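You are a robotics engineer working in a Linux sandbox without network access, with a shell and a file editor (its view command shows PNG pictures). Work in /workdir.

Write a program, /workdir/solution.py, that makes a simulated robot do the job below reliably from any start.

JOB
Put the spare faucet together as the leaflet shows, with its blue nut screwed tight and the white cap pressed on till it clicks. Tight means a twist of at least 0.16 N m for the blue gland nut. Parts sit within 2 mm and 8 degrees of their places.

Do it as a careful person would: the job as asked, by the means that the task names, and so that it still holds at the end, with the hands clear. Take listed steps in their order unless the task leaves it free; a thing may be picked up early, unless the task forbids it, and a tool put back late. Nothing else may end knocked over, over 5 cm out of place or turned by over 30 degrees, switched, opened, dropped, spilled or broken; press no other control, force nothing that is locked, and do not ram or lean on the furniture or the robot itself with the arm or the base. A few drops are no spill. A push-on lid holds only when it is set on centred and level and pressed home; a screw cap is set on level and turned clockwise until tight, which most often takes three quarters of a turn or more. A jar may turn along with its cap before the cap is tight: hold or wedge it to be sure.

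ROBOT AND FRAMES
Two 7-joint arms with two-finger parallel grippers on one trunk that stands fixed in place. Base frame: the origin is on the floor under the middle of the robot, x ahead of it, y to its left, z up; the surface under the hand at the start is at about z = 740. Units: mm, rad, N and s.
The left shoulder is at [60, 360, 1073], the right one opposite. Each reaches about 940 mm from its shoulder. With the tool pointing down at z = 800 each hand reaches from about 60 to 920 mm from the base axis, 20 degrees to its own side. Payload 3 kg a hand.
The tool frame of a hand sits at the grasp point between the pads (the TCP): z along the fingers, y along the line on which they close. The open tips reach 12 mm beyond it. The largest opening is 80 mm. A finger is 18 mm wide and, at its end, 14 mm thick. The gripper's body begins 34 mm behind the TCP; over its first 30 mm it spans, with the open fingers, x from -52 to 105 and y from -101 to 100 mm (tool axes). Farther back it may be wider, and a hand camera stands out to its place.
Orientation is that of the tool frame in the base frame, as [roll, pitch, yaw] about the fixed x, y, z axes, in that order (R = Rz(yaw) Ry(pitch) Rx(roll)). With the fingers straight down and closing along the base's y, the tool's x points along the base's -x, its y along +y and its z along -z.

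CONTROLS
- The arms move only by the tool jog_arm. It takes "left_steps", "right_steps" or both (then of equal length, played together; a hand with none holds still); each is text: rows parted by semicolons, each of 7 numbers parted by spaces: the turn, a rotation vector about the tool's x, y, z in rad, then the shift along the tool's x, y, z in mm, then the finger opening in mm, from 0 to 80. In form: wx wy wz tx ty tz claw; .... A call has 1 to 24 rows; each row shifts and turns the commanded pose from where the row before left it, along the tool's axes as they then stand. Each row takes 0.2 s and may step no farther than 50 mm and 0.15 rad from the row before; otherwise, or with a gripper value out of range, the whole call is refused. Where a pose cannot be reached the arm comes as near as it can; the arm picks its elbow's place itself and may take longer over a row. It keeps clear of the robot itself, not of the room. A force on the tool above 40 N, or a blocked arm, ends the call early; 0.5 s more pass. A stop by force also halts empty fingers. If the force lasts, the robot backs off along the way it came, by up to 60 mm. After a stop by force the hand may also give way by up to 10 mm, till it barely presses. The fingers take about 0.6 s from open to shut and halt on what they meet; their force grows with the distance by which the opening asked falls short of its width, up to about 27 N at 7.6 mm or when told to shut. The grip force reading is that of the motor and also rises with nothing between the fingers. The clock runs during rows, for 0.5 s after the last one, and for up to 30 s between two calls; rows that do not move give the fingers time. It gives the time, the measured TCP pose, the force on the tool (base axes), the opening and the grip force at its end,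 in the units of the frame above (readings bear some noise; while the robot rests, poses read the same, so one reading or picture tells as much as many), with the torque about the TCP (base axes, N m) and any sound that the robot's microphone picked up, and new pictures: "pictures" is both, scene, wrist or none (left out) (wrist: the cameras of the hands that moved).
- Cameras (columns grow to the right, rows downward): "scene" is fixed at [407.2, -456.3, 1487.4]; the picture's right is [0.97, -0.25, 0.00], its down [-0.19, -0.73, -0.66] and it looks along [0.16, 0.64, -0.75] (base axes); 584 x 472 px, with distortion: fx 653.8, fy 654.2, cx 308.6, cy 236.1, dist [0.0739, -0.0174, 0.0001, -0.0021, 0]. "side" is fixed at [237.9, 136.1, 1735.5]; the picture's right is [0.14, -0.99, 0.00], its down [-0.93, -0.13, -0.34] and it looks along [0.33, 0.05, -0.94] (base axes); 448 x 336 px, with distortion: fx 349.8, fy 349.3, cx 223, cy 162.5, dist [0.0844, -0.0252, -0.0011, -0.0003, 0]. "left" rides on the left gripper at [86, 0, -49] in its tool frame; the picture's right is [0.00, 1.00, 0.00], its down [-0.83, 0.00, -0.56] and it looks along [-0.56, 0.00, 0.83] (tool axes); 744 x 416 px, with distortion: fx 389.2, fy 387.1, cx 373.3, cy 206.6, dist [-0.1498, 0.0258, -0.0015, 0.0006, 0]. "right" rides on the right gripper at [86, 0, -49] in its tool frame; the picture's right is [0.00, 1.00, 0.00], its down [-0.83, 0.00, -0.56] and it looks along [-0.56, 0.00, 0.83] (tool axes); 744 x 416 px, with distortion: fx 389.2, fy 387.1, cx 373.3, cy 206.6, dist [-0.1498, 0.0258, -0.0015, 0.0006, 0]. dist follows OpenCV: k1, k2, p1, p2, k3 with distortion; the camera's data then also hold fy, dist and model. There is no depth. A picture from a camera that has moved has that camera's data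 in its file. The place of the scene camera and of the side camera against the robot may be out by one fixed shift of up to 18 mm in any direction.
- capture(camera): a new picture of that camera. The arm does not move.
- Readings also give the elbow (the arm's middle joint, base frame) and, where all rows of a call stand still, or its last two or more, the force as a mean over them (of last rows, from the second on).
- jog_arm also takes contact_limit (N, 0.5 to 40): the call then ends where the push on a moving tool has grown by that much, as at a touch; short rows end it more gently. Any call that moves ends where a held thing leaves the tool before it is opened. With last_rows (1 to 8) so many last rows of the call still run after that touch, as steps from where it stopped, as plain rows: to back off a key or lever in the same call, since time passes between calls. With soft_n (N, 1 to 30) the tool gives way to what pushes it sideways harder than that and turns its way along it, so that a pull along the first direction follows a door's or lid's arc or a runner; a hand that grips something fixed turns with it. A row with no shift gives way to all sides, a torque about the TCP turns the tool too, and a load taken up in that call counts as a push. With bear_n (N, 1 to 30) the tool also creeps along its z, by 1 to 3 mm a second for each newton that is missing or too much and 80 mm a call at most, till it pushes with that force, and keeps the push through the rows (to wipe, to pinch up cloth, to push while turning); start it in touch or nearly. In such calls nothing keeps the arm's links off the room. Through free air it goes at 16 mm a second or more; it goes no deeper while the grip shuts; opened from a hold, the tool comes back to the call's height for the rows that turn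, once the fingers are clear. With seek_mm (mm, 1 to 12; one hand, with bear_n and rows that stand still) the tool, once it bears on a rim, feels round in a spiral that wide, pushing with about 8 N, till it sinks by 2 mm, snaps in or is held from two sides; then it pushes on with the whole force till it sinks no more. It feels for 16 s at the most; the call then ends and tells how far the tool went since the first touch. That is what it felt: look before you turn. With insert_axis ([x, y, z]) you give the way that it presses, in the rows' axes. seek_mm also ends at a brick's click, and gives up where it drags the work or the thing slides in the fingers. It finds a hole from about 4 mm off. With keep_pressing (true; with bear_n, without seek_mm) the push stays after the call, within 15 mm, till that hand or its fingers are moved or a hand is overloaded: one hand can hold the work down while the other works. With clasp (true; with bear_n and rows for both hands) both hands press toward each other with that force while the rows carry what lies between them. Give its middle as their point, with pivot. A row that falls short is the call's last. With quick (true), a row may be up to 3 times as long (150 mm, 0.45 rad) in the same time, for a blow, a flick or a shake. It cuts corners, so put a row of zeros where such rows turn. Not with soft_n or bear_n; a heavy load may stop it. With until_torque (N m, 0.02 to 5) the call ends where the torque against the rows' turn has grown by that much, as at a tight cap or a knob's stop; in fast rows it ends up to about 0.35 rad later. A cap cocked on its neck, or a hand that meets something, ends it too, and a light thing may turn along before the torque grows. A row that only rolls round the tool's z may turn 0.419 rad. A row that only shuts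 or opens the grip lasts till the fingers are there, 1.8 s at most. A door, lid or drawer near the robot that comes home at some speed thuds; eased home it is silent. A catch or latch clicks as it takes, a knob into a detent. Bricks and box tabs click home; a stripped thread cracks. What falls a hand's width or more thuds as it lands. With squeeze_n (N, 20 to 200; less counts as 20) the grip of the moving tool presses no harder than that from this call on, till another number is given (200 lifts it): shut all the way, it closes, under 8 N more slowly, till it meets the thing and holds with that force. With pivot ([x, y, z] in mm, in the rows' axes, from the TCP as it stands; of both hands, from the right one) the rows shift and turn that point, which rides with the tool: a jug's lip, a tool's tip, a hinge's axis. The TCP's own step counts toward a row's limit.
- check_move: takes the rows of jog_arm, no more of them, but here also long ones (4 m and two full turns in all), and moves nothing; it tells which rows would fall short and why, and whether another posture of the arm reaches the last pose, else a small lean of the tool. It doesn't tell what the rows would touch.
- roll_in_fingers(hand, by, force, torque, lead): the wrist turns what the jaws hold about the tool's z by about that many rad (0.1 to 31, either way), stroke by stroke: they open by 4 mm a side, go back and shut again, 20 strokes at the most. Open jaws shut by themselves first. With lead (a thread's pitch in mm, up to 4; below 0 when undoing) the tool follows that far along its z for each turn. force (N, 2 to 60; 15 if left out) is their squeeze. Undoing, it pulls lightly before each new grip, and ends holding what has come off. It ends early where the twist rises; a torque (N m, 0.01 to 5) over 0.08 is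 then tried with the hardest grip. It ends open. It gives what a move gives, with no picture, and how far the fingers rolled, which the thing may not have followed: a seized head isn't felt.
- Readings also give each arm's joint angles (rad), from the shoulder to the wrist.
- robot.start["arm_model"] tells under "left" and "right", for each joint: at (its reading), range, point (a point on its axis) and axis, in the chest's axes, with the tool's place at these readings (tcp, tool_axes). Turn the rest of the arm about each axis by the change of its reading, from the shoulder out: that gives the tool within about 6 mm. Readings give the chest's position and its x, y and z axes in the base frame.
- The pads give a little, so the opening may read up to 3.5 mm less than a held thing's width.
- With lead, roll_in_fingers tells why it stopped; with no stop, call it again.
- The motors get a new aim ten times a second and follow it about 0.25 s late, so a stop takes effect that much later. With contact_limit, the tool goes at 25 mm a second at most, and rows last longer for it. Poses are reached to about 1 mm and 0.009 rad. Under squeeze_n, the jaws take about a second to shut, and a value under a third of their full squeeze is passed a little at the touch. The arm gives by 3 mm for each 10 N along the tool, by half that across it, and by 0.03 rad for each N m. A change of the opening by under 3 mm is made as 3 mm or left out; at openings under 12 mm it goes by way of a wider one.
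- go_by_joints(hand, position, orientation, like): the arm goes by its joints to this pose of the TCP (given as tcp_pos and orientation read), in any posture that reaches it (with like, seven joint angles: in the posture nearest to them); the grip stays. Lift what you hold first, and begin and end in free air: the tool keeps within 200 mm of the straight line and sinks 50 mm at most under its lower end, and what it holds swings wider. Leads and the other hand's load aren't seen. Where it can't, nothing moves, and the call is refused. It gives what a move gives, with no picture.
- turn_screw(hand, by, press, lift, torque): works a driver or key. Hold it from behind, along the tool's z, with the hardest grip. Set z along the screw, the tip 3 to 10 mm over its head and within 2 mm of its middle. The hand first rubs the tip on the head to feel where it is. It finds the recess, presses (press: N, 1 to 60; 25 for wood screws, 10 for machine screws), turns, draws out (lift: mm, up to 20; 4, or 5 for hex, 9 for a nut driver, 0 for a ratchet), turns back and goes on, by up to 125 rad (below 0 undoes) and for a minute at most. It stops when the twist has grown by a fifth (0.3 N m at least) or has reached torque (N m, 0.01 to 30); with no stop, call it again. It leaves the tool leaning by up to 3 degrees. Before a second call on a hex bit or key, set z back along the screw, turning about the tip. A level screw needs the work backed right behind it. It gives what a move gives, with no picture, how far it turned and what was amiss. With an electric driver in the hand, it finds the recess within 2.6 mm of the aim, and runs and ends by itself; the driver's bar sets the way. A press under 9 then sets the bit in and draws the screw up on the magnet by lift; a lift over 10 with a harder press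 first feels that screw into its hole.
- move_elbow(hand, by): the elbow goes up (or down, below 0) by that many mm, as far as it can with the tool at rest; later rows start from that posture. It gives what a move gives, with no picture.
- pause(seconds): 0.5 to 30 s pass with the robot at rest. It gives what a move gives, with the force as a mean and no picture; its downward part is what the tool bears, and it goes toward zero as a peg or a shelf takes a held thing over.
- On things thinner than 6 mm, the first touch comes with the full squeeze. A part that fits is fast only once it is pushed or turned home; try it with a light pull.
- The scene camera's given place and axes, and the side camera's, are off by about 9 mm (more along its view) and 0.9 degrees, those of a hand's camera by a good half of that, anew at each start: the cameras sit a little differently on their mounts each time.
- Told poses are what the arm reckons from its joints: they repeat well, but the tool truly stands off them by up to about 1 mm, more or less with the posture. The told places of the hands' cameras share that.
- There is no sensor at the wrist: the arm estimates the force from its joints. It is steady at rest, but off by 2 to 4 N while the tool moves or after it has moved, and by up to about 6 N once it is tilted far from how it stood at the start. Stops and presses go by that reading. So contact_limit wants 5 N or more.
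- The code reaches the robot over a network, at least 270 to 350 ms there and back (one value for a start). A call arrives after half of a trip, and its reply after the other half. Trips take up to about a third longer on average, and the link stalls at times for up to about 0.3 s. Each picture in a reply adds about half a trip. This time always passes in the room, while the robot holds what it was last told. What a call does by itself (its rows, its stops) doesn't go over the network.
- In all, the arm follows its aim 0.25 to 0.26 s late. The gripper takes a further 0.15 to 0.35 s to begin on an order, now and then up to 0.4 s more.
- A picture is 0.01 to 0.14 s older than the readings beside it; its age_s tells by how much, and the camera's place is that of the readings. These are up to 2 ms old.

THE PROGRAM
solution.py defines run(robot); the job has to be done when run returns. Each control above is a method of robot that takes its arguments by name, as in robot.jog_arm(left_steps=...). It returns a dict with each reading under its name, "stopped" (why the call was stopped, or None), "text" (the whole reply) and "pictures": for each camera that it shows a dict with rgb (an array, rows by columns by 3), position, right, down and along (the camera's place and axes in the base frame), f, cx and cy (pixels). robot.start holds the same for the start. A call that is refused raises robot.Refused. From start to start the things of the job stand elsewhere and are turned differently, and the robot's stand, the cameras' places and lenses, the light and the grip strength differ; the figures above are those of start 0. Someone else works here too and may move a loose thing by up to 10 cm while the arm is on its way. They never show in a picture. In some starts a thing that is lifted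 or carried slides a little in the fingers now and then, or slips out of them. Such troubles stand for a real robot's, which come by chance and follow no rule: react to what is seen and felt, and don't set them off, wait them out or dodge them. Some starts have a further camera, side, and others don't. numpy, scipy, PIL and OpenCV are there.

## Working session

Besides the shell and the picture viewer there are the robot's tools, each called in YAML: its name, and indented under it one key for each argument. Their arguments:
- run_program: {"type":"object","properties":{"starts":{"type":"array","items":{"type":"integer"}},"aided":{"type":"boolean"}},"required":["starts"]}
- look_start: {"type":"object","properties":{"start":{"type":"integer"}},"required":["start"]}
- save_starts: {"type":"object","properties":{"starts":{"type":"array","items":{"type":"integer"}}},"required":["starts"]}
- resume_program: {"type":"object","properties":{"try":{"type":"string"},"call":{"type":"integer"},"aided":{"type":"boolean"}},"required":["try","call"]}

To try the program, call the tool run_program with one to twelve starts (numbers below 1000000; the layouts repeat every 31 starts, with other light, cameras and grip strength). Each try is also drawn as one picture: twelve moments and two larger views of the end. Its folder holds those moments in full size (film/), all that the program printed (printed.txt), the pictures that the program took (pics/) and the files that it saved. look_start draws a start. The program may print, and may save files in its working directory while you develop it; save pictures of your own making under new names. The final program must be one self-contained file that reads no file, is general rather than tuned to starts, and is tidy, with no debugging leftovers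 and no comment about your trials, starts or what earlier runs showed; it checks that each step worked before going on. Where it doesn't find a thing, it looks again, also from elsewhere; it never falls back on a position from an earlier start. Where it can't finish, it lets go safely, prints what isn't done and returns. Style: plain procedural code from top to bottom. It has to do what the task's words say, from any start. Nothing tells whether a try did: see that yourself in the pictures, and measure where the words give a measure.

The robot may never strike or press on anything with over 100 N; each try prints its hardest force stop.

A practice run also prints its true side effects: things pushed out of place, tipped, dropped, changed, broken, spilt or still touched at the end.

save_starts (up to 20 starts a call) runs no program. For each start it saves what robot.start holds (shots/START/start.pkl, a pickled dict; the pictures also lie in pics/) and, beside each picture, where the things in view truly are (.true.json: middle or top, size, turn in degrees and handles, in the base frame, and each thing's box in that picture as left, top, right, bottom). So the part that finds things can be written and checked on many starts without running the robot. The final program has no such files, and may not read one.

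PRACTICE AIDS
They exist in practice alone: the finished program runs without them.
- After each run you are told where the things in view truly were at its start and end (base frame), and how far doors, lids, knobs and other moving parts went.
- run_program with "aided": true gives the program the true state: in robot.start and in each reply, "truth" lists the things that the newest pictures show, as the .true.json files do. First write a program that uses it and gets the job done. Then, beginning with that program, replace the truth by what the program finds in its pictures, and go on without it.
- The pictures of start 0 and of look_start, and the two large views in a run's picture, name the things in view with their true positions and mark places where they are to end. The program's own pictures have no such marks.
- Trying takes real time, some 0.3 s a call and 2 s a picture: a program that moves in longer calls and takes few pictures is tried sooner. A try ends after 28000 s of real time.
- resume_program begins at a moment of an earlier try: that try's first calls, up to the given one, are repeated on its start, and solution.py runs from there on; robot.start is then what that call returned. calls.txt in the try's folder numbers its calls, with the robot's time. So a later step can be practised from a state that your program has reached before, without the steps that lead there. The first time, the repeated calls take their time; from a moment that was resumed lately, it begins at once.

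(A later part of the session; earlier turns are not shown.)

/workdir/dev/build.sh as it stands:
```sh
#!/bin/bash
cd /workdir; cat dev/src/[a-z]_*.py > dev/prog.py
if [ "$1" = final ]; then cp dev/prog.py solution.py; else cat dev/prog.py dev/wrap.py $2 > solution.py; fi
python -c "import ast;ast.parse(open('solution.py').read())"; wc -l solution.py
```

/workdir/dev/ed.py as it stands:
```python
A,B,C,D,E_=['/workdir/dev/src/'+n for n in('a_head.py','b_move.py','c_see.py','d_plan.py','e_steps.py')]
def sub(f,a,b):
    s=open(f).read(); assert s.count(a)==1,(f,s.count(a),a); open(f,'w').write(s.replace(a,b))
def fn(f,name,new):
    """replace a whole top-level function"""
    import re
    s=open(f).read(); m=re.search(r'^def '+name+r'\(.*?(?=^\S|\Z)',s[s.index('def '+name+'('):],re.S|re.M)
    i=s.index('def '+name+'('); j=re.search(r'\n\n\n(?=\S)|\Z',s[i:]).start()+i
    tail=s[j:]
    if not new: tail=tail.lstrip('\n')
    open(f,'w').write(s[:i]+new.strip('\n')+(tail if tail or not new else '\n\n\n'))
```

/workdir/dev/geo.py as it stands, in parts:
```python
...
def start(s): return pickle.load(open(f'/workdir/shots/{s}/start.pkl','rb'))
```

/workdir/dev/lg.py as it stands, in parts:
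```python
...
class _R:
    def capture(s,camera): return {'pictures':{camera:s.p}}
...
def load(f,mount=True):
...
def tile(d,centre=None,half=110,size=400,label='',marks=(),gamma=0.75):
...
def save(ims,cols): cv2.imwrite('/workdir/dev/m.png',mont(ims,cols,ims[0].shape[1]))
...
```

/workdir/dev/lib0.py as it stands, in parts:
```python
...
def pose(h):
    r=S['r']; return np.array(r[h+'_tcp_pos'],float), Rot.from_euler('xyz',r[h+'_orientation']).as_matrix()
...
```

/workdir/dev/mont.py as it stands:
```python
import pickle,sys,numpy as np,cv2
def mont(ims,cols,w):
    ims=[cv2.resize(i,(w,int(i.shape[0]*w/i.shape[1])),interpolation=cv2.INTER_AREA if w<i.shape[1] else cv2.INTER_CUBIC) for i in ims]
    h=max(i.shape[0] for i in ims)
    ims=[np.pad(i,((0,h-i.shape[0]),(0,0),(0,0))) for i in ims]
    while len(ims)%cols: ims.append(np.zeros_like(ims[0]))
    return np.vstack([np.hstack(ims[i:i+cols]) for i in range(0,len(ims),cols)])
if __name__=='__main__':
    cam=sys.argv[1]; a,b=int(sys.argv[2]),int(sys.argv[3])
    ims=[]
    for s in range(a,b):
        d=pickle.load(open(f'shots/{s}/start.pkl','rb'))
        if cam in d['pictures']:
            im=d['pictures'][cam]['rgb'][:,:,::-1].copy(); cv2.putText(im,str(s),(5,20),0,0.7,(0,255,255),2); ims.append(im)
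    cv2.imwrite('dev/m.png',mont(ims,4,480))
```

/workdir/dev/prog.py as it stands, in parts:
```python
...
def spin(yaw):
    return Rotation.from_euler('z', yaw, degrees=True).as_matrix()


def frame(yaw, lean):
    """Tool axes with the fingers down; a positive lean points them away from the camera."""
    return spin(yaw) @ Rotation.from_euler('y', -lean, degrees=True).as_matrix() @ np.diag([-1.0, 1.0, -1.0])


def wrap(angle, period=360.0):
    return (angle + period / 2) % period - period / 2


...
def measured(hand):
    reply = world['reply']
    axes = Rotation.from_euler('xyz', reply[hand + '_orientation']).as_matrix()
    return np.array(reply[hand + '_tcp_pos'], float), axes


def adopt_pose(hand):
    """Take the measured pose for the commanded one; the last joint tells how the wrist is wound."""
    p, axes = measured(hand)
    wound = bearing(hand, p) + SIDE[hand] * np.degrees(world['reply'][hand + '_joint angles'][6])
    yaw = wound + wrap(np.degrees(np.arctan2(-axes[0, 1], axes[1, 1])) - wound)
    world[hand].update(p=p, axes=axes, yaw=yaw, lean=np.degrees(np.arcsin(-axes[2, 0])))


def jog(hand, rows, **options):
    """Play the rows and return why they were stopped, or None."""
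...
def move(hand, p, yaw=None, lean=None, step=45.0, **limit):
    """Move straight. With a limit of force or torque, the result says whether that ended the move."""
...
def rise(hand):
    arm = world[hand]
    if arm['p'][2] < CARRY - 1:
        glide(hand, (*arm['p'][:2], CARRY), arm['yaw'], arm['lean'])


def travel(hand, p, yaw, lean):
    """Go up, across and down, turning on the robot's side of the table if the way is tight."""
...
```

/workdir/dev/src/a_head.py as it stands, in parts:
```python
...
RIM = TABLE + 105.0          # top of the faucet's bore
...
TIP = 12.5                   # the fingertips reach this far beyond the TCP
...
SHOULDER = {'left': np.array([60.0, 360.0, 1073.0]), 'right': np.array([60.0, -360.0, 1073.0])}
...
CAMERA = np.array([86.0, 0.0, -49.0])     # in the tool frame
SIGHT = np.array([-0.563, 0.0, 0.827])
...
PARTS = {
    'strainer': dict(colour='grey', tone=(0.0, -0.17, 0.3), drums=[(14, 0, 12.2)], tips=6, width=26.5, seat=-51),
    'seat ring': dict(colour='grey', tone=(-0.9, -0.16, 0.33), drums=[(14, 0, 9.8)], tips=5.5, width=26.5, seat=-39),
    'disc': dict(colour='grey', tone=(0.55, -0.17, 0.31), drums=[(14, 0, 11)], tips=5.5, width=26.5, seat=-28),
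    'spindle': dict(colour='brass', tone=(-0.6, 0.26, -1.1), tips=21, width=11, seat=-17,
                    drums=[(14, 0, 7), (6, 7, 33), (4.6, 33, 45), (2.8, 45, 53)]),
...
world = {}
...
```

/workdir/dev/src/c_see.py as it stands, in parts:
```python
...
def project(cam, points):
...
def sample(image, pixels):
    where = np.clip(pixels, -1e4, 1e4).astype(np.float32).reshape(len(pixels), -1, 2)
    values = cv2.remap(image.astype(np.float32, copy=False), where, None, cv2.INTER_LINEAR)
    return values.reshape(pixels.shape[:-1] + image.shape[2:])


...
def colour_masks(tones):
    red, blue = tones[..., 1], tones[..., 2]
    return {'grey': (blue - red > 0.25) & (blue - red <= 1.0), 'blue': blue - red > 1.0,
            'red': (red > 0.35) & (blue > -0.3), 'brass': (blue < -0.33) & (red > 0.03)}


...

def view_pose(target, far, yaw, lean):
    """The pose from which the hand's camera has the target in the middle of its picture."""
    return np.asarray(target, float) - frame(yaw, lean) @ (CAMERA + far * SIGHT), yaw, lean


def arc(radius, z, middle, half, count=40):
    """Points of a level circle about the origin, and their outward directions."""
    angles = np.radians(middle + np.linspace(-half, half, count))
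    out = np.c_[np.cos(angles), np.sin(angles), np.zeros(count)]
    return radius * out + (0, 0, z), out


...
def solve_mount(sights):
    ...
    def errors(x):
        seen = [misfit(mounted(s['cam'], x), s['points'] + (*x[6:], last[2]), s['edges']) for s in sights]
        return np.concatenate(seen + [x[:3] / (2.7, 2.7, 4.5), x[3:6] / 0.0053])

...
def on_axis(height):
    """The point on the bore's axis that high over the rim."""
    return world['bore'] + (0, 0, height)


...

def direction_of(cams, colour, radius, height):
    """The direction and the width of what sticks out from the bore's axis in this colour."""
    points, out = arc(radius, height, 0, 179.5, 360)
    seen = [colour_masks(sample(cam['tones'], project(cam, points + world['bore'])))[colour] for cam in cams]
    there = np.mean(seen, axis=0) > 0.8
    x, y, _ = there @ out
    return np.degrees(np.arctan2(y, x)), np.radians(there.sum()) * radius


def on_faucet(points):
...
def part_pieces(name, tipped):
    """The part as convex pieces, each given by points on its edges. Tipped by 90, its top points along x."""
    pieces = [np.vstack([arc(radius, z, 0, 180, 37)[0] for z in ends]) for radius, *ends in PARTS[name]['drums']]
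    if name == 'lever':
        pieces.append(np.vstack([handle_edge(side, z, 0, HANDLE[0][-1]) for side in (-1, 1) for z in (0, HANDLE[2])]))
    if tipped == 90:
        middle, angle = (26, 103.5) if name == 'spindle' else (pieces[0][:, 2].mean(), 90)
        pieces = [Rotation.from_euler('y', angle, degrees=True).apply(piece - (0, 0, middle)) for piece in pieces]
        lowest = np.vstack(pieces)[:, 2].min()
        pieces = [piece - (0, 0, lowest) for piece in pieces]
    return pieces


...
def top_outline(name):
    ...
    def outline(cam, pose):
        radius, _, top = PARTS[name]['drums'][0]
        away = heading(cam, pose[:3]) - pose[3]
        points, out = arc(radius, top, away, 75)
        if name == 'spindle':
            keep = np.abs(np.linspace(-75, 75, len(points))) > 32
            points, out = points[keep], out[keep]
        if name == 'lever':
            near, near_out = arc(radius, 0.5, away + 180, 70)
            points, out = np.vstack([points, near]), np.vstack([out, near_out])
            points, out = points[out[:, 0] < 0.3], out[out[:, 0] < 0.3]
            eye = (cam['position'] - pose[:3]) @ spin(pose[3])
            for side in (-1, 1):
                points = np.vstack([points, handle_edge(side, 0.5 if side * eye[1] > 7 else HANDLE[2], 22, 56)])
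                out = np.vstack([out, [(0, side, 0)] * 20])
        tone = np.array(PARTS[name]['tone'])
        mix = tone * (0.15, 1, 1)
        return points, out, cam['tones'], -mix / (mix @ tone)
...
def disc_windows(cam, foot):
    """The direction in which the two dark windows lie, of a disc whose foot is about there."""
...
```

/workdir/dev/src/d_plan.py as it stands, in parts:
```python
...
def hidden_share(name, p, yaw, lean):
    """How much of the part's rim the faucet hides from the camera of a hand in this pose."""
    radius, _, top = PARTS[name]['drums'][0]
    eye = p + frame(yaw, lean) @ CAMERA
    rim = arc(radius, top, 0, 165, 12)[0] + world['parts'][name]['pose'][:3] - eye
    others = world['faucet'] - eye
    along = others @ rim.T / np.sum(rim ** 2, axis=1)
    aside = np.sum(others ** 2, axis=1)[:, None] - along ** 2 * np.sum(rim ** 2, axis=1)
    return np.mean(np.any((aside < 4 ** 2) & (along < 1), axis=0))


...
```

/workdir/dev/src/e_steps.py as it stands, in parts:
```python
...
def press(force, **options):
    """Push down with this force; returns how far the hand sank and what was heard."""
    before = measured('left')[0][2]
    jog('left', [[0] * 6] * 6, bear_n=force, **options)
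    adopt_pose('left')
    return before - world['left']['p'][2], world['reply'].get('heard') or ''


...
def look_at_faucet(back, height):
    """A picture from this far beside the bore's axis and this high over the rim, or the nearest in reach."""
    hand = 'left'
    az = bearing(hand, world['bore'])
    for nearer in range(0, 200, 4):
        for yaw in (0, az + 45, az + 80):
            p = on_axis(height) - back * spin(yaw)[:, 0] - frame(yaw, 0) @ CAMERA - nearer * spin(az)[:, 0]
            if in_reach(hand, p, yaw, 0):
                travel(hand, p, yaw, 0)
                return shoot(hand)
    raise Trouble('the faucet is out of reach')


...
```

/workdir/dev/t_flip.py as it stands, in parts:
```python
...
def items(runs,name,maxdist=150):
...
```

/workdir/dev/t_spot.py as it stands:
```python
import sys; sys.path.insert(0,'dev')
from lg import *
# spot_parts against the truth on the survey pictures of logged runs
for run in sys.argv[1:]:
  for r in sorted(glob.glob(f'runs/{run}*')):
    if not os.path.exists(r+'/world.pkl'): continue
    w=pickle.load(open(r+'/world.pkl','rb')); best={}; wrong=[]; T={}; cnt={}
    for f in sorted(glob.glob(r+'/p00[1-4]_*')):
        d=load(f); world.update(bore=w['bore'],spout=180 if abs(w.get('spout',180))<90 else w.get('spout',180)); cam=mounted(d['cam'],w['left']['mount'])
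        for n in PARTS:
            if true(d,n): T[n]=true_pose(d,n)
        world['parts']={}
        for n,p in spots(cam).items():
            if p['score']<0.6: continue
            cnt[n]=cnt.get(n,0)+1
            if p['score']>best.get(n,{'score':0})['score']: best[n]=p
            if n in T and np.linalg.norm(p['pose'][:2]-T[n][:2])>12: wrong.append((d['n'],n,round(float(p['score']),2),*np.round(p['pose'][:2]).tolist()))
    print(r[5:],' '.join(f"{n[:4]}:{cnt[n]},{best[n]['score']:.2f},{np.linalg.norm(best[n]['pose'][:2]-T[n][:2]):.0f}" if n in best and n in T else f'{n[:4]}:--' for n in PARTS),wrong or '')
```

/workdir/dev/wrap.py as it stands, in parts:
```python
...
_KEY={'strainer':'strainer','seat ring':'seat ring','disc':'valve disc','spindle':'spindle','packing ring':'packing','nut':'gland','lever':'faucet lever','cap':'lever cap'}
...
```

View /workdir/dev/m.png

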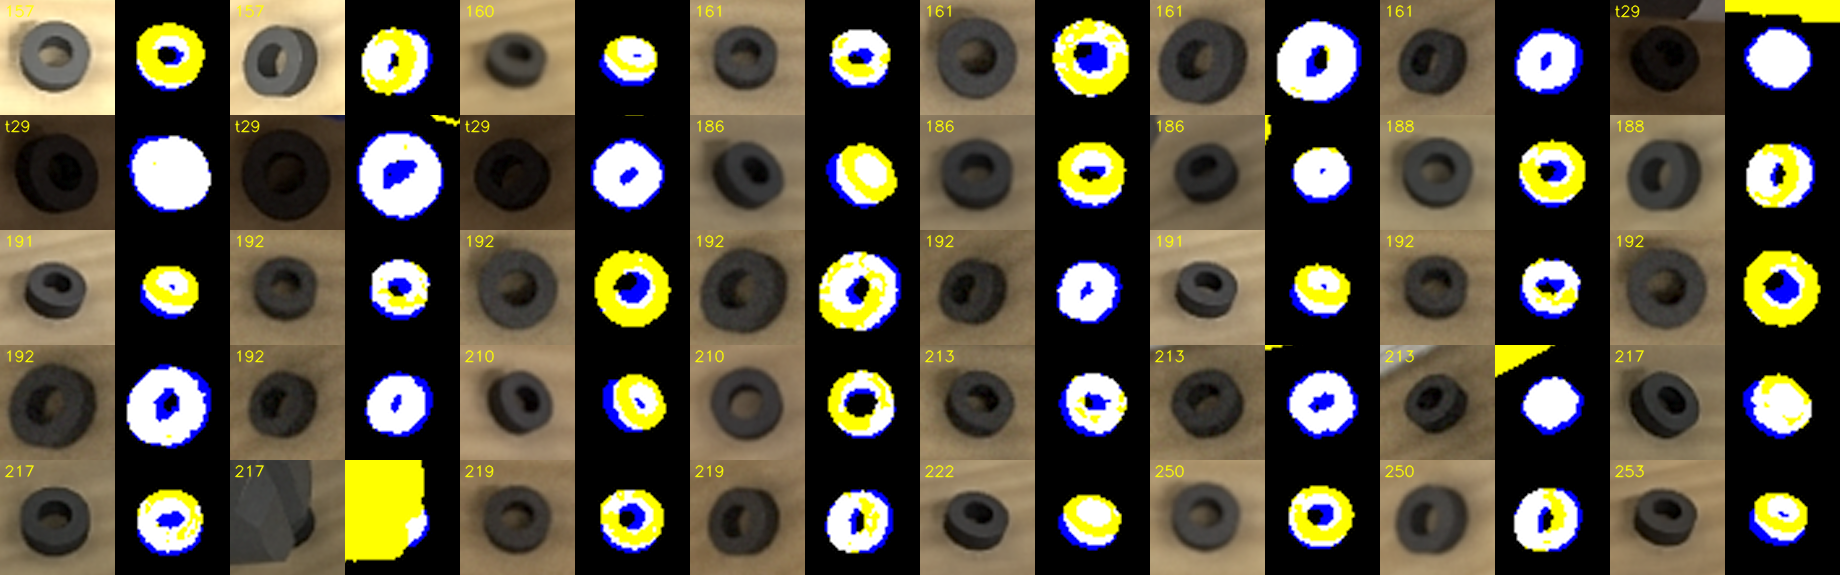

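```bash
cd /workdir; cat > /tmp/e3.py <<'EOF'
import sys; sys.path.insert(0,'/workdir/dev')
from ed import *
sub(C,'''    if tipped == 90:
        yaws = range(''','''    if name == 'seat ring':               # the wood outshines its edge
        blob = ndimage.binary_dilation(blob, np.ones((3, 3)))
    if tipped == 90:
        yaws = range(''')
EOF
python /tmp/e3.py; dev/build.sh;  python dev/t_spot.py 031 033 034 035 036 037 038 039 2>&1 | awk '{print $1,$3,$10,$11,$12,$13,$14}' | tr '\n' ';'
```

```text
1334 solution.py
031_start155 seat:2,0.83,2     ;031_start160 seat:1,0.71,1     ;031_start161 seat:4,0.95,1     ;033_start157 seat:2,0.93,1     ;033_start160 seat:1,0.72,1     ;033_start161 seat:4,0.95,0     ;033_start29 seat:4,0.90,0     ;034_start186 seat:3,0.85,0     ;034_start188 seat:2,0.88,0     ;034_start191 seat:1,0.81,1     ;034_start192 seat:4,0.94,1 [(2, 'strainer', 0.71, 797.0, 0.0)];035_start191 seat:1,0.83,1     ;035_start192 seat:4,0.93,1     ;035_start210 seat:2,0.89,1     ;035_start213 seat:3,0.84,0     ;036_start217 seat:2,0.88,2     ;037_start219 seat:2,0.87,1     ;038_start222 seat:1,0.82,1     ;039_start250 seat:2,0.87,1     ;039_start253 seat:1,0.76,1     ;
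```

run_program:
  starts: [266,273,276,249]
  aided: true

```text
start 266: the program ran to its end; ended at 934 s after 593 calls; force stops 0; side effects: none; picture: runs/040_start266/film.png
truly, at the start (base frame, mm): steel strainer cup middle [567.0, 297.0, 746.0], turned 49.0 degrees; black seat ring middle [751.0, 191.0, 745.0], turned -114.0 degrees; white valve disc middle [657.0, 6.0, 745.0], turned 52.0 degrees; brass spindle middle [553.0, -236.0, 766.0], turned 14.0 degrees; red packing ring middle [621.0, 85.0, 745.0], turned 60.0 degrees; blue faucet lever middle [806.0, -79.0, 746.0], turned 97.0 degrees; blue gland nut middle [673.0, -68.0, 748.0], turned 35.0 degrees; white lever cap middle [814.0, 168.0, 746.0], turned 89.0 degrees; fan wheel middle [620.0, -460.0, 761.0], turned -90.0 degrees
truly, at the end (base frame, mm): steel strainer cup middle [720.0, 70.0, 800.0], turned 59.0 degrees; black seat ring middle [720.0, 70.0, 811.0], turned -55.0 degrees; white valve disc middle [720.0, 70.0, 822.0], turned 95.0 degrees; brass spindle middle [720.0, 70.0, 854.0], turned 89.0 degrees; red packing ring middle [720.0, 70.0, 841.0], turned 138.0 degrees; blue faucet lever middle [692.0, 70.0, 867.0], turned 179.0 degrees; blue gland nut middle [720.0, 70.0, 844.0], turned 44.0 degrees; white lever cap middle [720.0, 70.0, 880.0], turned 69.0 degrees; fan wheel middle [620.0, -460.0, 761.0], turned -90.0 degrees; faucet leaflet middle [952.0, 173.0, 873.0], turned -91.0 degrees
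  calibrated left 7 (np.float64(0.35), array([ 1.3,  0.5, -5.1]), array([719.6,  70.3, 845. ,   0. ]))
spout 180.0 20
prepared [719.64  70.31 845.  ] [ 1.3  0.5 -5.1] lean 0 missing []
  plan strainer l -10 0   566 298 0 
strainer short 0.2
  seen strainer 0.83 -0.88 [-0.62  0.06 -0.06]
  plan seat ring l -60 0   750 191 0 
  plan seat ring l -60 0   751 191 0 
  plan seat ring l -60 0   751 191 0 
seat ring short 0.2
  seen seat ring 1.0 -1.89 [-1.61 -0.08  0.25]
  plan disc l 40 0  r5 656 5 0 
  plan disc l 50 16 relay 16 w26.5 r12 656 6 52 
  plan disc l -120 0   470 20 -37 
  plan disc l -120 0   469 20 -28 
disc short -0.1
  seen disc 1.0 -0.27 [-0.01 -0.11  0.27]
  plan spindle l -50 0   552 -235 0 
spindle short 0.1
  seen spindle 1.0 -0.95 [-0.68  0.2  -1.18]
  spindle high -1.1
  square 0 7.7
  plan packing ring l -40 31 relay 31 w26.5 r10 621 87 0 
  out [-6. 10.  0.]
  plan packing ring l -40 0   470 20 40 
  plan packing ring l -40 0   469 20 0 
packing ring short -0.2
  seen packing ring 1.0 -0.82 [-0.77  0.77  0.13]
  plan nut l -20 0   672 -68 0 
  plan nut l -20 0   673 -68 0 
nut short 0.6
  seen nut 1.0 0.01 [-0.61 -0.61  1.29]
  nut 1081 2
  plan lever r 99 9 relay 9 w22  809 -106 99 
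   look True 0.72 [ 812.  -108.6  740.    96.8]
   look True 0.69 [ 813.  -107.6  740.    96.5]
   look True 0.63 [ 807.2 -110.   740.    97.1]
   look True 0.7 [ 807.3 -108.9  740.    95.4]
  calibrated right 7 (np.float64(0.64), array([ 2.4, -1.2,  2. ]), array([ 809.1, -106.5,  740. ,   96.3]))
  plan lever l 0 0   470 20 180 
lever short 0.5
lever -174.8 20.0
lever -174.8 20.0
lever -176.1 20.0
lever -177.1 19.1
  plan cap l 20 0  r8 812 168 0 
cap short 0.6
   ~heard snap 851.3
  seen cap 1.0 1.34 [ 0.62 -0.17  0.31]
lever -175.7 20.9
lever -176.9 20.9
lever -176.1 20.0
cap: the lever does not point along the spout
lever -176.1 20.0
lever -178.1 20.0
END 10 elbow (361, 934.0) q7 2.068 cpu 25 pics 77 todo []

start 273: the program ran to its end; ended at 339 s after 246 calls; force stops 0; side effects: none; picture: runs/040_start273/film.png
truly, at the start (base frame, mm): steel strainer cup middle [737.0, 487.0, 746.0], turned 159.0 degrees; black seat ring middle [617.0, 78.0, 745.0], turned 6.0 degrees; white valve disc middle [461.0, 336.0, 745.0], turned -10.0 degrees; brass spindle middle [681.0, 281.0, 766.0], turned 29.0 degrees; red packing ring middle [627.0, 420.0, 745.0], turned -105.0 degrees; blue faucet lever middle [711.0, 58.0, 746.0], turned -130.0 degrees; blue gland nut middle [575.0, -21.0, 748.0], turned 77.0 degrees; white lever cap middle [623.0, 195.0, 746.0], turned -99.0 degrees; fan wheel middle [620.0, -360.0, 761.0], turned -90.0 degrees; blower side plate middle [787.0, -359.0, 765.0], turned -70.0 degrees
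truly, at the end (base frame, mm): steel strainer cup middle [721.0, 170.0, 800.0], turned 149.0 degrees; black seat ring middle [720.0, 170.0, 811.0], turned -12.0 degrees; white valve disc middle [720.0, 170.0, 822.0], turned 84.0 degrees; brass spindle middle [720.0, 170.0, 854.0], turned 69.0 degrees; red packing ring middle [627.0, 420.0, 745.0], turned -105.0 degrees; blue faucet lever middle [711.0, 58.0, 746.0], turned -130.0 degrees; blue gland nut middle [575.0, -21.0, 748.0], turned 77.0 degrees; white lever cap middle [623.0, 195.0, 746.0], turned -99.0 degrees; faucet leaflet middle [931.0, 292.0, 873.0], turned -77.0 degrees; fan wheel middle [620.0, -360.0, 761.0], turned -90.0 degrees
  calibrated left 7 (np.float64(0.52), array([ 0.5,  3.1, 19.3]), array([719.9, 170.1, 845. ,   0. ]))
spout 180.0 20
prepared [719.85 170.05 845.  ] [ 0.5  3.1 19.3] lean 0 missing []
  plan strainer l 10 0   737 489 0 
strainer short -0.2
  seen strainer 0.88 -0.79 [-0.62  0.05 -0.05]
  plan seat ring l 20 0   617 79 0 
  plan seat ring l 20 0   618 78 0 
seat ring short 0.4
  seen seat ring 1.0 -1.95 [-1.82 -0.05  0.25]
  plan disc l -90 0   460 336 0 
disc short 1.9
  seen disc 1.0 -0.3 [-0.15 -0.1   0.26]
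  plan spindle l -40 0   680 281 0 
   look True 0.58 [681.2 280.9 740.    0. ]
spindle short -0.3
  seen spindle 0.15 -0.08 [0. 0. 0.]
spindle: it is not in its place
Not done: spindle, packing ring, nut, lever, cap (the spindle is nowhere to be seen)
END 2 elbow (409, 102.1) q7 1.557 cpu 9 pics 44 todo ['spindle', 'packing ring', 'nut', 'lever', 'cap']

start 276: the program ran to its end; ended at 671 s after 388 calls; force stops 0; side effects: none; picture: runs/040_start276/film.png
truly, at the start (base frame, mm): steel strainer cup middle [451.0, 247.0, 746.0], turned -50.0 degrees; black seat ring middle [541.0, 210.0, 745.0], turned -102.0 degrees; white valve disc middle [656.0, 282.0, 745.0], turned -92.0 degrees; brass spindle middle [663.0, -80.0, 766.0], turned 52.0 degrees; red packing ring middle [665.0, 31.0, 745.0], turned 54.0 degrees; blue faucet lever middle [580.0, 1.0, 746.0], turned 12.0 degrees; blue gland nut middle [547.0, 143.0, 748.0], turned 116.0 degrees; white lever cap middle [701.0, 349.0, 746.0], turned 49.0 degrees
truly, at the end (base frame, mm): steel strainer cup middle [670.0, 120.0, 800.0], turned -30.0 degrees; black seat ring middle [670.0, 120.0, 811.0], turned -52.0 degrees; white valve disc middle [670.0, 120.0, 822.0], turned -90.0 degrees; brass spindle middle [670.0, 120.0, 854.0], turned 89.0 degrees; red packing ring middle [670.0, 120.0, 841.0], turned -16.0 degrees; blue faucet lever middle [642.0, 120.0, 867.0], turned 179.0 degrees; blue gland nut middle [670.0, 120.0, 844.0], turned 99.0 degrees; white lever cap middle [670.0, 120.0, 880.0], turned 49.0 degrees; fan wheel middle [570.0, -410.0, 761.0], turned -90.0 degrees; faucet leaflet middle [895.0, 118.0, 873.0], turned -97.0 degrees
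  calibrated left 7 (np.float64(0.47), array([ 3.4, -0.3, -2.1]), array([670., 120., 845.,   0.]))
spout 180.0 20
prepared [670.04 119.98 845.  ] [ 3.4 -0.3 -2.1] lean 0 missing []
  plan strainer l -20 0   450 248 0 
  plan strainer l -20 0   451 247 0 
  plan strainer l -20 0   451 247 0 
strainer short -0.3
  seen strainer 0.97 -0.79 [-0.59  0.08 -0.09]
  plan seat ring l -50 0   543 209 0 
seat ring short 0.9
  seen seat ring 1.0 -1.99 [-1.91 -0.03  0.26]
  plan disc l -90 0   658 283 0 
  plan disc l 0 0   656 282 88 
disc short 0.1
  seen disc 0.98 -0.34 [-0.11 -0.09  0.27]
  plan spindle l -40 0   663 -78 0 
spindle short -0.4
  seen spindle 1.0 -0.79 [-0.73  0.19 -1.13]
  spindle high -0.8
  square 0 7.6
  plan packing ring l 70 0  r8 665 32 0 
packing ring short -0.3
  seen packing ring 1.0 -0.66 [-0.8   0.77  0.12]
  plan nut l 20 0  r9 544 143 0 
  plan nut l 20 0  r8 547 143 0 
nut short 0.7
  seen nut 1.0 0.01 [-0.6  -0.56  1.27]
  nut 1073 2
  plan lever l -168 0   552 -3 12 
   look True 0.69 [552.   -5.  740.   11.5]
   look True 0.68 [552.1  -4.8 740.   11.5]
lever short 0.6
lever 179.0 16.3
lever 179.0 16.3
  plan cap l 0 0   701 349 0 
cap short 0.6
   ~heard snap 655.2
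  seen cap 1.0 1.36 [ 0.64 -0.17  0.33]
lever 179.5 17.2
END 5 elbow (382, 187.6) q7 2.217 cpu 13 pics 55 todo []

start 249: the program ran to its end; ended at 725 s after 453 calls; force stops 0; side effects: none; picture: runs/040_start249/film.png
truly, at the start (base frame, mm): steel strainer cup middle [759.0, 276.0, 746.0], turned -43.0 degrees; black seat ring middle [448.0, -97.0, 745.0], turned -55.0 degrees; white valve disc middle [602.0, 349.0, 745.0], turned -3.0 degrees; brass spindle middle [610.0, -163.0, 766.0], turned -162.0 degrees; red packing ring middle [468.0, 229.0, 745.0], turned 15.0 degrees; blue faucet lever middle [757.0, -69.0, 746.0], turned -138.0 degrees; blue gland nut middle [535.0, -72.0, 748.0], turned 162.0 degrees; white lever cap middle [518.0, 270.0, 746.0], turned 166.0 degrees
truly, at the end (base frame, mm): steel strainer cup middle [670.0, 70.0, 800.0], turned -28.0 degrees; white valve disc middle [670.0, 70.0, 822.0], turned 90.0 degrees; brass spindle middle [670.0, 70.0, 854.0], turned -91.0 degrees; red packing ring middle [670.0, 70.0, 841.0], turned 35.0 degrees; blue faucet lever middle [642.0, 70.0, 867.0], turned 179.0 degrees; blue gland nut middle [670.0, 70.0, 844.0], turned -154.0 degrees; white lever cap middle [670.0, 70.0, 880.0], turned 176.0 degrees; fan wheel middle [570.0, -460.0, 761.0], turned -90.0 degrees
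  calibrated left 7 (np.float64(0.53), array([-2.4,  4.3, -4.7]), array([670. ,  70.1, 845. ,   0. ]))
spout 180.0 20
prepared [669.99  70.09 845.  ] [-2.4  4.3 -4.7] lean 0 missing []
  plan strainer l -10 0   759 276 0 
strainer short -0.4
  seen strainer 0.96 -0.77 [-0.54  0.05 -0.06]
  plan seat ring l -50 0   448 -97 0 
seat ring short 0.1
  seen seat ring 1.0 -1.83 [-1.58 -0.07  0.25]
  plan disc l -90 0   601 348 0 
disc short 0.6
  seen disc 1.0 -0.25 [ 0.   -0.11  0.28]
  plan spindle l -40 0   610 -162 0 
  plan spindle l -40 0   610 -163 0 
spindle short -0.1
  seen spindle 1.0 -0.83 [-0.76  0.19 -1.08]
  spindle high -1.3
  square 0 10.1
  square 30 10.1
  square -30 7.7
  plan packing ring l -20 0   467 228 0 
  plan packing ring l -20 0   468 229 0 
packing ring short -0.4
  seen packing ring 1.0 -0.71 [-0.77  0.78  0.13]
  plan nut l -40 0   536 -69 0 
nut short 0.9
  seen nut 1.0 0.01 [-0.68 -0.62  1.29]
  nut 1099 2
  plan lever r 40 0 relay 0 w14  779 -52 -140 
  calibrated right 7 (np.float64(0.51), array([-3.9,  0.7, -1.7]), array([ 778.2,  -50.1,  740. , -136.6]))
   look True 0.74 [ 778.3  -50.   740.  -137.7]
  plan lever l 0 0   430 -20 -180 
   look True 0.71 [430.3 -20.7 740.  180.3]
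lever short 0.5
lever 179.5 15.4
lever 179.5 15.4
  plan cap l -10 0   518 270 0 
cap short 0.2
   ~heard snap 710.9
  seen cap 1.0 1.39 [ 0.7  -0.17  0.31]
lever 179.0 16.3
END 3 elbow (390, 162.2) q7 1.508 cpu 16 pics 64 todo []
```

```bash
cd /workdir; cat dev/trace.py | head -20; for r in 040_start266 040_start273; do python dev/trace.py $r disc | awk '/disc_|spindle_look|packingring_look/' | cut -c1-150| tail -9; done; cat > /tmp/t.py <<'EOF'
import sys; sys.path.insert(0,'/workdir/dev')
from lg import *
ims=[]
for r,pat in [('273','spindle_look*'),('273','disc_put*'),('273','disc_look*'),('266','disc_put*'),('266','disc_look*'),('266','lever_look*')]:
    f=sorted(glob.glob(f'/workdir/runs/040_start{r}/p*_{pat}'))[0]; d=load(f)
    marks=[]
    if 'lever' in pat: marks=[(project(d['cam'],arc(52,21,0,179,90)[0]+world['bore']),(0,0,255)),(project(d['cam'],[on_axis(21)+(-k,0,0) for k in range(0,70,5)]),(0,255,0))]
    if 'spindle' in pat: marks=[(project(d['cam'],arc(11,-10,0,179,40)[0]+world['bore']),(0,0,255))]
    ims.append(tile(d,size=630,label=f[-40:],marks=marks))
save(ims,3)
EOF
python /tmp/t.py
```

```text
import sys; sys.path.insert(0,'dev')
from lg import *
run=glob.glob(f'runs/{sys.argv[1]}*')[0]; last={}
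for f in sorted(glob.glob(run+'/p*.pkl')):
    d=pickle.load(open(f,'rb'))
    for n in sys.argv[2:]:
        t=true(d,n)
        if t:
            s=(t['centre'],t['yaw'],t['tilt'])
            if s!=last.get(n): print(os.path.basename(f)[:-4],n,*s,'| hand',np.round(d['arm']['p']),round(d['arm']['yaw']),round(d['arm']['lean']), round(d['world']['held']['turned']) if 'held' in d['world'] else '')
            last[n]=s
p026_disc_take disc [657.0, 6.0, 746.0] 52.0 0 | hand [657.   6. 760.] 50 16 2
p027_disc_approach disc [469.0, 20.0, 745.0] -29.0 0 | hand [470.  20. 813.] -120 0 
p029_disc_take disc [469.0, 20.0, 746.0] -29.0 0 | hand [469.  20. 758.] -120 0 92
p030_disc_put_on disc [720.0, 70.0, 863.0] 90.0 0 | hand [720.  70. 875.] -2 0 92
p031_disc_look_at_faucet disc [720.0, 71.0, 822.0] 95.0 0 | hand [776.  70. 921.] 0 0 
p025_disc_take disc [461.0, 336.0, 746.0] -10.0 0 | hand [461. 337. 758.] -90 0 80
p026_disc_put_on disc [721.0, 170.0, 862.0] 90.0 0 | hand [719. 170. 875.] 10 0 80
p027_disc_look_at_faucet disc [720.0, 170.0, 822.0] 84.0 0 | hand [776. 170. 921.] 0 0 
```

View /workdir/dev/m.png

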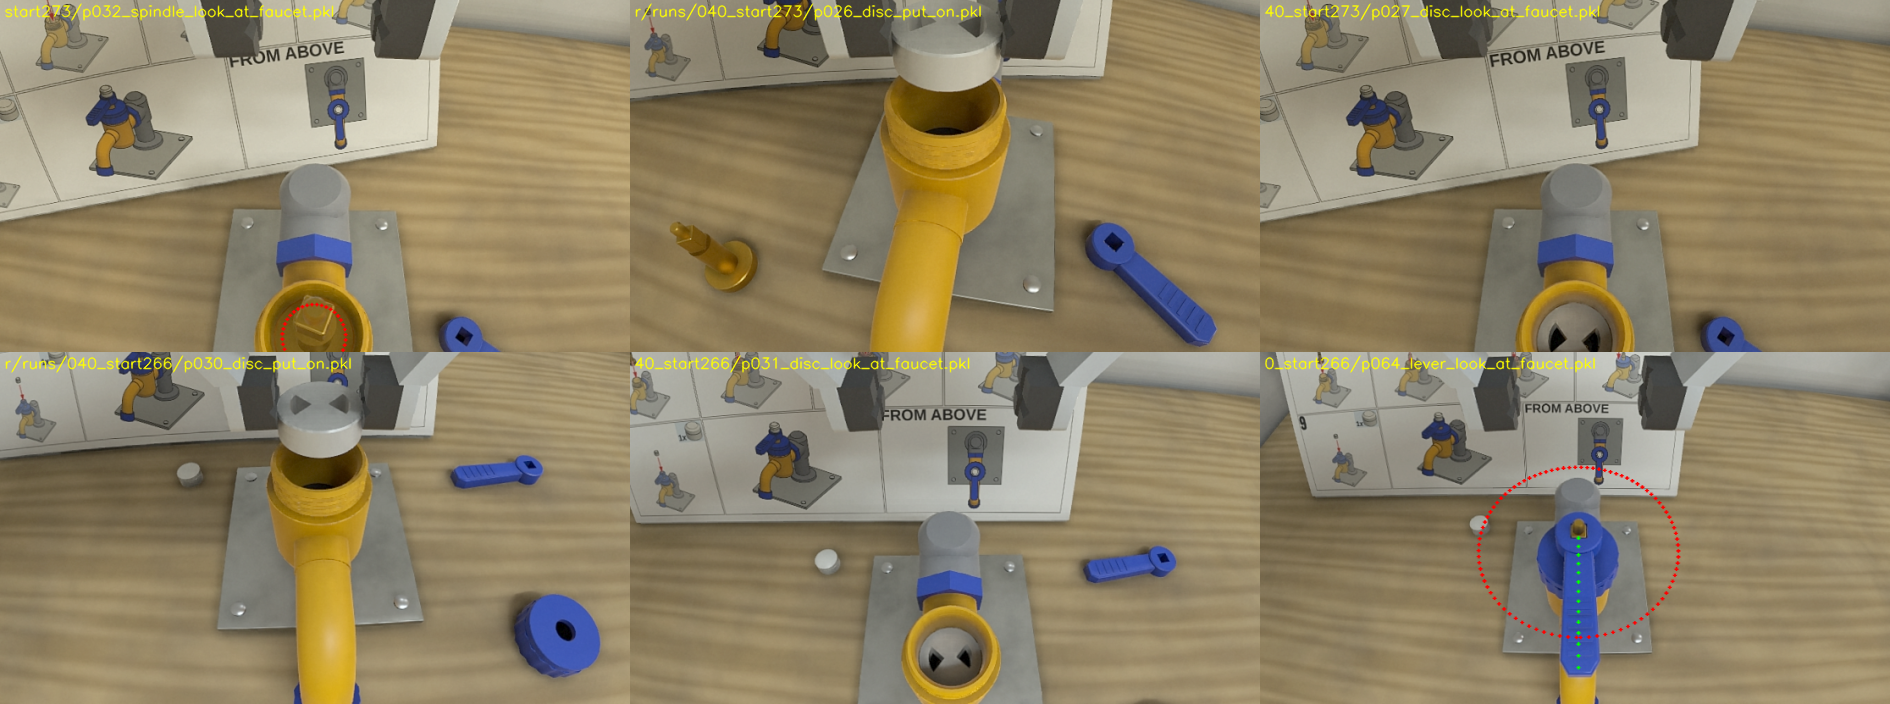

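```bash
cd /workdir; python - <<'EOF'
import pickle,glob,numpy as np
from scipy.spatial.transform import Rotation as R
rows=[]
for f in sorted(glob.glob('shots/*/start.pkl')):
    s=pickle.load(open(f,'rb')); p=s['pictures']['left']
    A=R.from_euler('xyz',s['left_orientation']).as_matrix()
    c=(np.array(p['position'])-s['left_tcp_pos'])@A; al=np.array(p['along'])@A
    rows.append([p['f'],p['cx'],p['cy'],*p['rgb'].shape[:2],*c,np.degrees(np.arctan2(-al[0],al[2])),np.degrees(al[1]),p['dist'][0]])
rows=np.array(rows); np.set_printoptions(suppress=True,linewidth=150); print(len(rows)); print(np.round(np.percentile(rows,[0,10,50,90,100],axis=0),2))
d=pickle.load(open(glob.glob('runs/040_start273/p026*')[0],'rb'))['pic']; print({k:v for k,v in d.items() if k!='rgb'})
EOF
grep -h calibrated runs/03*/printed.txt runs/040*/printed.txt | grep left | sed 's/.*array(\[\(.*\)\]), array.*/\1/' | tr '\n' ';'; echo; for r in 266 273; do grep -n "put_on\|let_go" runs/040_start$r/log.txt | cut -c1-170 | awk -v a=$( [ $r = 266 ] && echo 1 || echo 1) 'NR>0' | grep -B1 -A9 "87[45]\.[0-9]\]" | sed -n '20,36p'; echo; done
```

```text
95
[[389.2  373.3  206.6  416.   744.    82.89  -0.58 -50.    34.08  -0.13  -0.15]
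 [389.2  373.3  206.6  416.   744.    85.7   -0.33 -49.82  34.14  -0.08  -0.15]
 [389.2  373.3  206.6  416.   744.    86.     0.06 -49.6   34.22  -0.01  -0.15]
 [389.2  373.3  206.6  416.   744.    86.3    0.37 -49.39  34.29   0.06  -0.15]
 [389.2  373.3  206.6  416.   744.    86.7    0.53 -44.63  34.35   0.15  -0.15]]
{'position': array([634.7, 154.5, 923.8]), 'right': array([-0.1734,  0.9849,  0.001 ]), 'down': array([0.8133, 0.1426, 0.564 ]), 'along': array([ 0.5554,  0.0986, -0.8258]), 'f': 389.2, 'cx': 373.3, 'cy': 206.6, 'fy': 387.1, 'dist': array([-0.1498,  0.0258, -0.0015,  0.0006,  0.    ]), 'model': 'radial', 'age_s': 0.046}
 2.3, -1.2,  2.3;-1.2,  0.8,  3.1; 0.4, -3.3, -2.8;-2. ,  5.5,  9.1;-1.2, -1.4, 13.4;5.1, 3.3, 4. ;-5.6, -2.9, -5.7; 2. ,  0.4, -4.1;-5.5, -3.1, -5.7; 1.8,  0.2, -4.2; 4. ,  4.9, -4.1;-2.6, -1. , -9.6;-0.2,  1.5, -1.4; 0.8,  6.6, -9.2;-0.9,  3.1, 13.3; 2.4,  0.6, -2.4;-5.2, -1.8,  0.7;-2.4,  4.3, -4.7; 1.3,  0.5, -5.1; 0.5,  3.1, 19.3; 3.4, -0.3, -2.1;
117:143 200.2 move<glide<rise<let_go l [469.1, 20.2, 923.9] y-39.4 l16.1 F[-0.8, -2.8, 0.4] Tz0.0 o43.2 e[ 156  296 1379]   
--
132:161 229.6 move<glide<travel<put_on l [719.1, 70.8, 925.6] y-2.0 l0.2 F[-0.8, -2.0, -0.4] Tz-0.02 o26.4 e[ 303  261 1267]   
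133:162 230.8 move<glide<travel<put_on l [718.7, 70.7, 874.8] y-2.0 l0.2 F[-0.8, -1.4, 1.1] Tz-0.02 o26.4 e[ 315  256 1248]   
134:163 231.9 move<settle<travel<put_on l [719.8, 70.1, 874.5] y-2.0 l0.1 F[-0.5, -1.7, 1.3] Tz0.07 o26.4 e[ 316  256 1247]   
135:165 233.6 move<move_exactly<put_on<fit l [720.1, 70.2, 864.7] y-1.5 l0.2 F[-1.1, -1.1, 0.5] Tz0.11 o26.4 e[ 318  255 1243]   
136:166 235.5 move<put_on<fit<persist l [719.7, 70.5, 857.8] y-1.5 l0.1 F[0.4, -2.0, 1.2] Tz0.15 o26.2 e[ 320  254 1240] {'contact_limit': 7}  
137:167 236.9 set_fingers<let_go<put_on<fit l [719.8, 70.5, 858.0] y-1.5 l0.2 F[0.4, -1.9, 1.3] Tz0.16 o43.2 e[ 320  254 1240]   
138:168 238.3 move<glide<rise<let_go l [720.0, 70.3, 925.6] y-1.5 l0.2 F[0.2, -1.5, -0.6] Tz0.02 o43.2 e[ 304  261 1267]   
152:186 264.4 move<glide<travel<put_on l [718.5, 70.9, 925.0] y-0.0 l0.1 F[0.7, -1.1, 0.0] Tz0.14 o11.2 e[ 302  259 1268]   
153:187 265.6 move<glide<travel<put_on l [718.4, 70.7, 891.2] y-0.1 l0.1 F[0.6, -0.3, 0.6] Tz0.09 o11.2 e[ 310  256 1255]   
154:188 266.7 move<settle<travel<put_on l [719.6, 70.2, 890.5] y-0.1 l0.1 F[0.2, 0.1, 0.1] Tz0.0 o11.2 e[ 311  255 1254]   
155:190 268.2 move<move_exactly<put_on<fit l [719.9, 69.9, 881.3] y-0.1 l0.1 F[1.1, -0.9, 0.3] Tz-0.02 o11.2 e[ 313  254 1250]   
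156:191 269.2 move<settle<move_exactly<put_on l [719.4, 71.1, 880.2] y-0.0 l0.1 F[1.0, -1.0, 0.1] Tz0.11 o11.2 e[ 313  255 1250]   

115:140 195.2 move<glide<travel<put_on l [719.3, 171.0, 925.6] y10.0 l0.1 F[0.2, -1.6, -0.3] Tz-0.05 o25.9 e[ 294  305 1294]   
116:141 196.5 move<glide<travel<put_on l [719.9, 171.3, 875.9] y10.0 l0.2 F[0.5, -1.2, 0.5] Tz0.01 o25.9 e[ 311  306 1275]   
117:142 197.7 move<settle<travel<put_on l [718.8, 170.0, 874.1] y10.0 l0.1 F[0.8, -0.9, 0.3] Tz0.02 o25.9 e[ 311  305 1275]   
118:143 198.7 move<settle<travel<put_on l [719.5, 169.6, 874.4] y10.0 l0.1 F[0.3, -0.5, 0.1] Tz0.02 o25.9 e[ 311  305 1274]   
119:145 200.3 move<move_exactly<put_on<fit l [719.6, 169.5, 865.0] y7.1 l0.1 F[0.0, -0.6, 0.8] Tz-0.11 o25.9 e[ 315  306 1270]   
120:146 202.2 move<put_on<fit<persist l [720.1, 169.9, 859.8] y7.2 l0.2 F[-1.8, -0.2, 4.2] Tz-0.06 o25.9 e[ 316  305 1268] {'contact_limit': 7}  
121:147 204.3 set_fingers<let_go<put_on<fit l [720.0, 169.9, 859.7] y7.2 l0.1 F[0.4, -0.8, 0.8] Tz-0.06 o43.9 e[ 316  305 1268]   
122:148 205.8 move<glide<rise<let_go l [719.7, 170.1, 925.2] y7.2 l0.1 F[-0.4, -0.1, -0.2] Tz-0.04 o43.9 e[ 296  309 1293]   
139:169 234.4 move<glide<travel<put_on l [719.6, 171.3, 925.4] y-0.1 l-0.1 F[-0.1, -2.1, 0.0] Tz-0.09 o11.2 e[ 296  312 1293]   
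140:170 235.7 move<glide<travel<put_on l [719.1, 170.8, 890.5] y-0.1 l-0.0 F[-0.3, -0.5, -0.6] Tz-0.11 o11.2 e[ 307  310 1281]   
141:171 236.7 move<settle<travel<put_on l [719.1, 170.8, 890.8] y-0.1 l-0.1 F[-0.3, -0.6, -0.8] Tz-0.1 o11.2 e[ 307  310 1281]   
142:172 237.8 move<settle<travel<put_on l [718.8, 169.4, 889.1] y-0.1 l-0.1 F[-0.2, -0.5, -0.8] Tz-0.02 o11.2 e[ 307  309 1280]   
143:173 238.8 move<settle<travel<put_on l [719.9, 170.3, 890.9] y-0.1 l-0.1 F[-0.1, -0.7, -1.0] Tz-0.01 o11.2 e[ 307  310 1281]   
```

```bash
cd /workdir; sed -n '138,143p' runs/040_start266/log.txt | cut -c1-120; sed -n '168,174p' runs/040_start266/calls.txt | cut -c1-120; cat > /tmp/e4.py <<'EOF'
import sys; sys.path.insert(0,'/workdir/dev')
from ed import *
sub(C,"x[:3] / (2.7, 2.7, 4.5)","x[:3] / (3.2, 3.2, 7.5)")
fn(C,'direction_of','''
def direction_of(cams, colour, radius, height):
    """The direction and the width of the widest thing that sticks out from the bore's axis in this colour."""
    points = arc(radius, height, 0, 179.5, 360)[0] + world['bore']
    there = np.mean([colour_masks(sample(cam['tones'], project(cam, points)))[colour] for cam in cams], axis=0) > 0.8
    runs = ndimage.label(ndimage.binary_closing(np.tile(there, 3), iterations=2))[0]
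    widest = np.flatnonzero(runs == 1 + np.argmax(np.bincount(runs, minlength=2)[1:]))
    return wrap(np.sum(widest - 179.5) / max(len(widest), 1)), np.radians(len(widest)) * radius
''')
fn(C,'view_pose','''
def eye(hand):
    """Where the hand's camera is in the tool frame."""
    return CAMERA + np.column_stack([(0, 1, 0), np.cross(SIGHT, (0, 1, 0)), SIGHT]) @ world[hand]['mount'][:3]


def view_pose(target, far, yaw, lean):
    """The pose from which the left camera has the target in the middle of its picture."""
    return np.asarray(target, float) - frame(yaw, lean) @ (eye('left') + far * SIGHT), yaw, lean
''')
sub(E_,"- frame(yaw, 0) @ CAMERA - nearer","- frame(yaw, 0) @ eye(hand) - nearer")
sub(D,"""    eye = p + frame(yaw, lean) @ CAMERA
    rim = arc(radius, top, 0, 165, 12)[0] + world['parts'][name]['pose'][:3] - eye
    others = world['faucet'] - eye
""","""    camera = p + frame(yaw, lean) @ CAMERA
    rim = arc(radius, top, 0, 165, 12)[0] + world['parts'][name]['pose'][:3] - camera
    others = world['faucet'] - camera
""")
sub(C,"""            eye = (cam['position'] - pose[:3]) @ spin(pose[3])
""","""            aside = (cam['position'] - pose[:3]) @ spin(pose[3])[:, 1]
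""")
sub(C,"side * eye[1] > 7","side * aside > 7")
EOF
python /tmp/e4.py
cat > /tmp/x.py <<'EOF'

def _truth(name):
    r=world['robot'].capture(camera='left')
    t=[t for t in r['truth'] if _KEY[name] in t['name']]
    return t[0] if t else None
def _run(robot):
    world.clear(); world.update(_pickle.load(open('/workdir/runs/040_start266/world.pkl','rb')))
    world.update(robot=robot, reply=robot.start, todo=list(PARTS)[2:]); world['parts'].pop('disc')
    for hand in SHOULDER: adopt_pose(hand)
    hand='left'
    def look():
        cam=look_at_faucet(30,125); t=_truth('disc'); print('windows',round(disc_windows(cam,on_axis(-28)),1),'true',t and (t['yaw'],t['centre'],t['tilt']))
    look()
    for turn,force in [(10,4),(-10,8),(-5,6),(5,6),(20,6)]:
        world[hand]['opening']=30
        at=lambda h,yaw: on_axis(h+TIP)+22*spin(yaw)[:,1]
        travel(hand,at(8,0),0,0)
        touched=move(hand,at(-19,0),step=2,contact_limit=6)
        print('touched',touched,np.round(measured(hand)[0]-at(0,0),1),world['reply']['left_contact_force'])
        press(force); z=world[hand]['p'][2]-RIM-TIP
        arm=world[hand]
        jog(hand,[[0,0,-np.radians(turn)/4,0,0,0]]*4,bear_n=force,pivot=[0,-22,0]); adopt_pose(hand)
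        print('turned',turn,force,round(z,1),round(arm['yaw'],1),np.round(measured(hand)[0]-at(0,arm['yaw']),1),world['reply']['left_contact_force'])
        rise(hand); look()
EOF
dev/build.sh dev /tmp/x.py
```

```text
168 238.3 move<glide<rise<let_go l [720.0, 70.3, 925.6] y-1.5 l0.2 F[0.2, -1.5, -0.6] Tz0.02 o43.2 e[ 304  261 1267]   
169 239.7 move<glide<travel<look_at_faucet l [775.6, 70.8, 926.1] y-0.2 l0.1 F[-0.1, -1.6, 0.8] Tz-0.04 o43.2 e[ 338  25
170 240.7 move<glide<travel<look_at_faucet l [775.9, 70.4, 922.1] y-0.2 l0.2 F[1.6, -0.8, 1.3] Tz0.16 o43.2 e[ 338  252 
171 241.7 move<settle<travel<look_at_faucet l [775.6, 70.3, 920.4] y-0.2 l0.2 F[1.0, -0.4, 1.1] Tz0.2 o43.2 e[ 338  252 
173 243.9 move<glide<rise<travel l [775.7, 70.3, 924.4] y-0.2 l0.2 F[-0.3, -0.6, 1.4] Tz0.01 o28.1 e[ 338  252 1207]   
174 247.4 move<glide<travel<approach l [552.8, -234.3, 924.1] y-50.0 l0.0 F[-0.9, -2.2, 1.4] Tz0.04 o28.1 e[ 269  145 12
168 238.3 s jog_arm
169 239.7 s jog_arm
170 240.7 s jog_arm
171 241.7 s jog_arm
172 242.0 s capture
173 243.9 s jog_arm
174 247.4 s jog_arm
1363 solution.py
```

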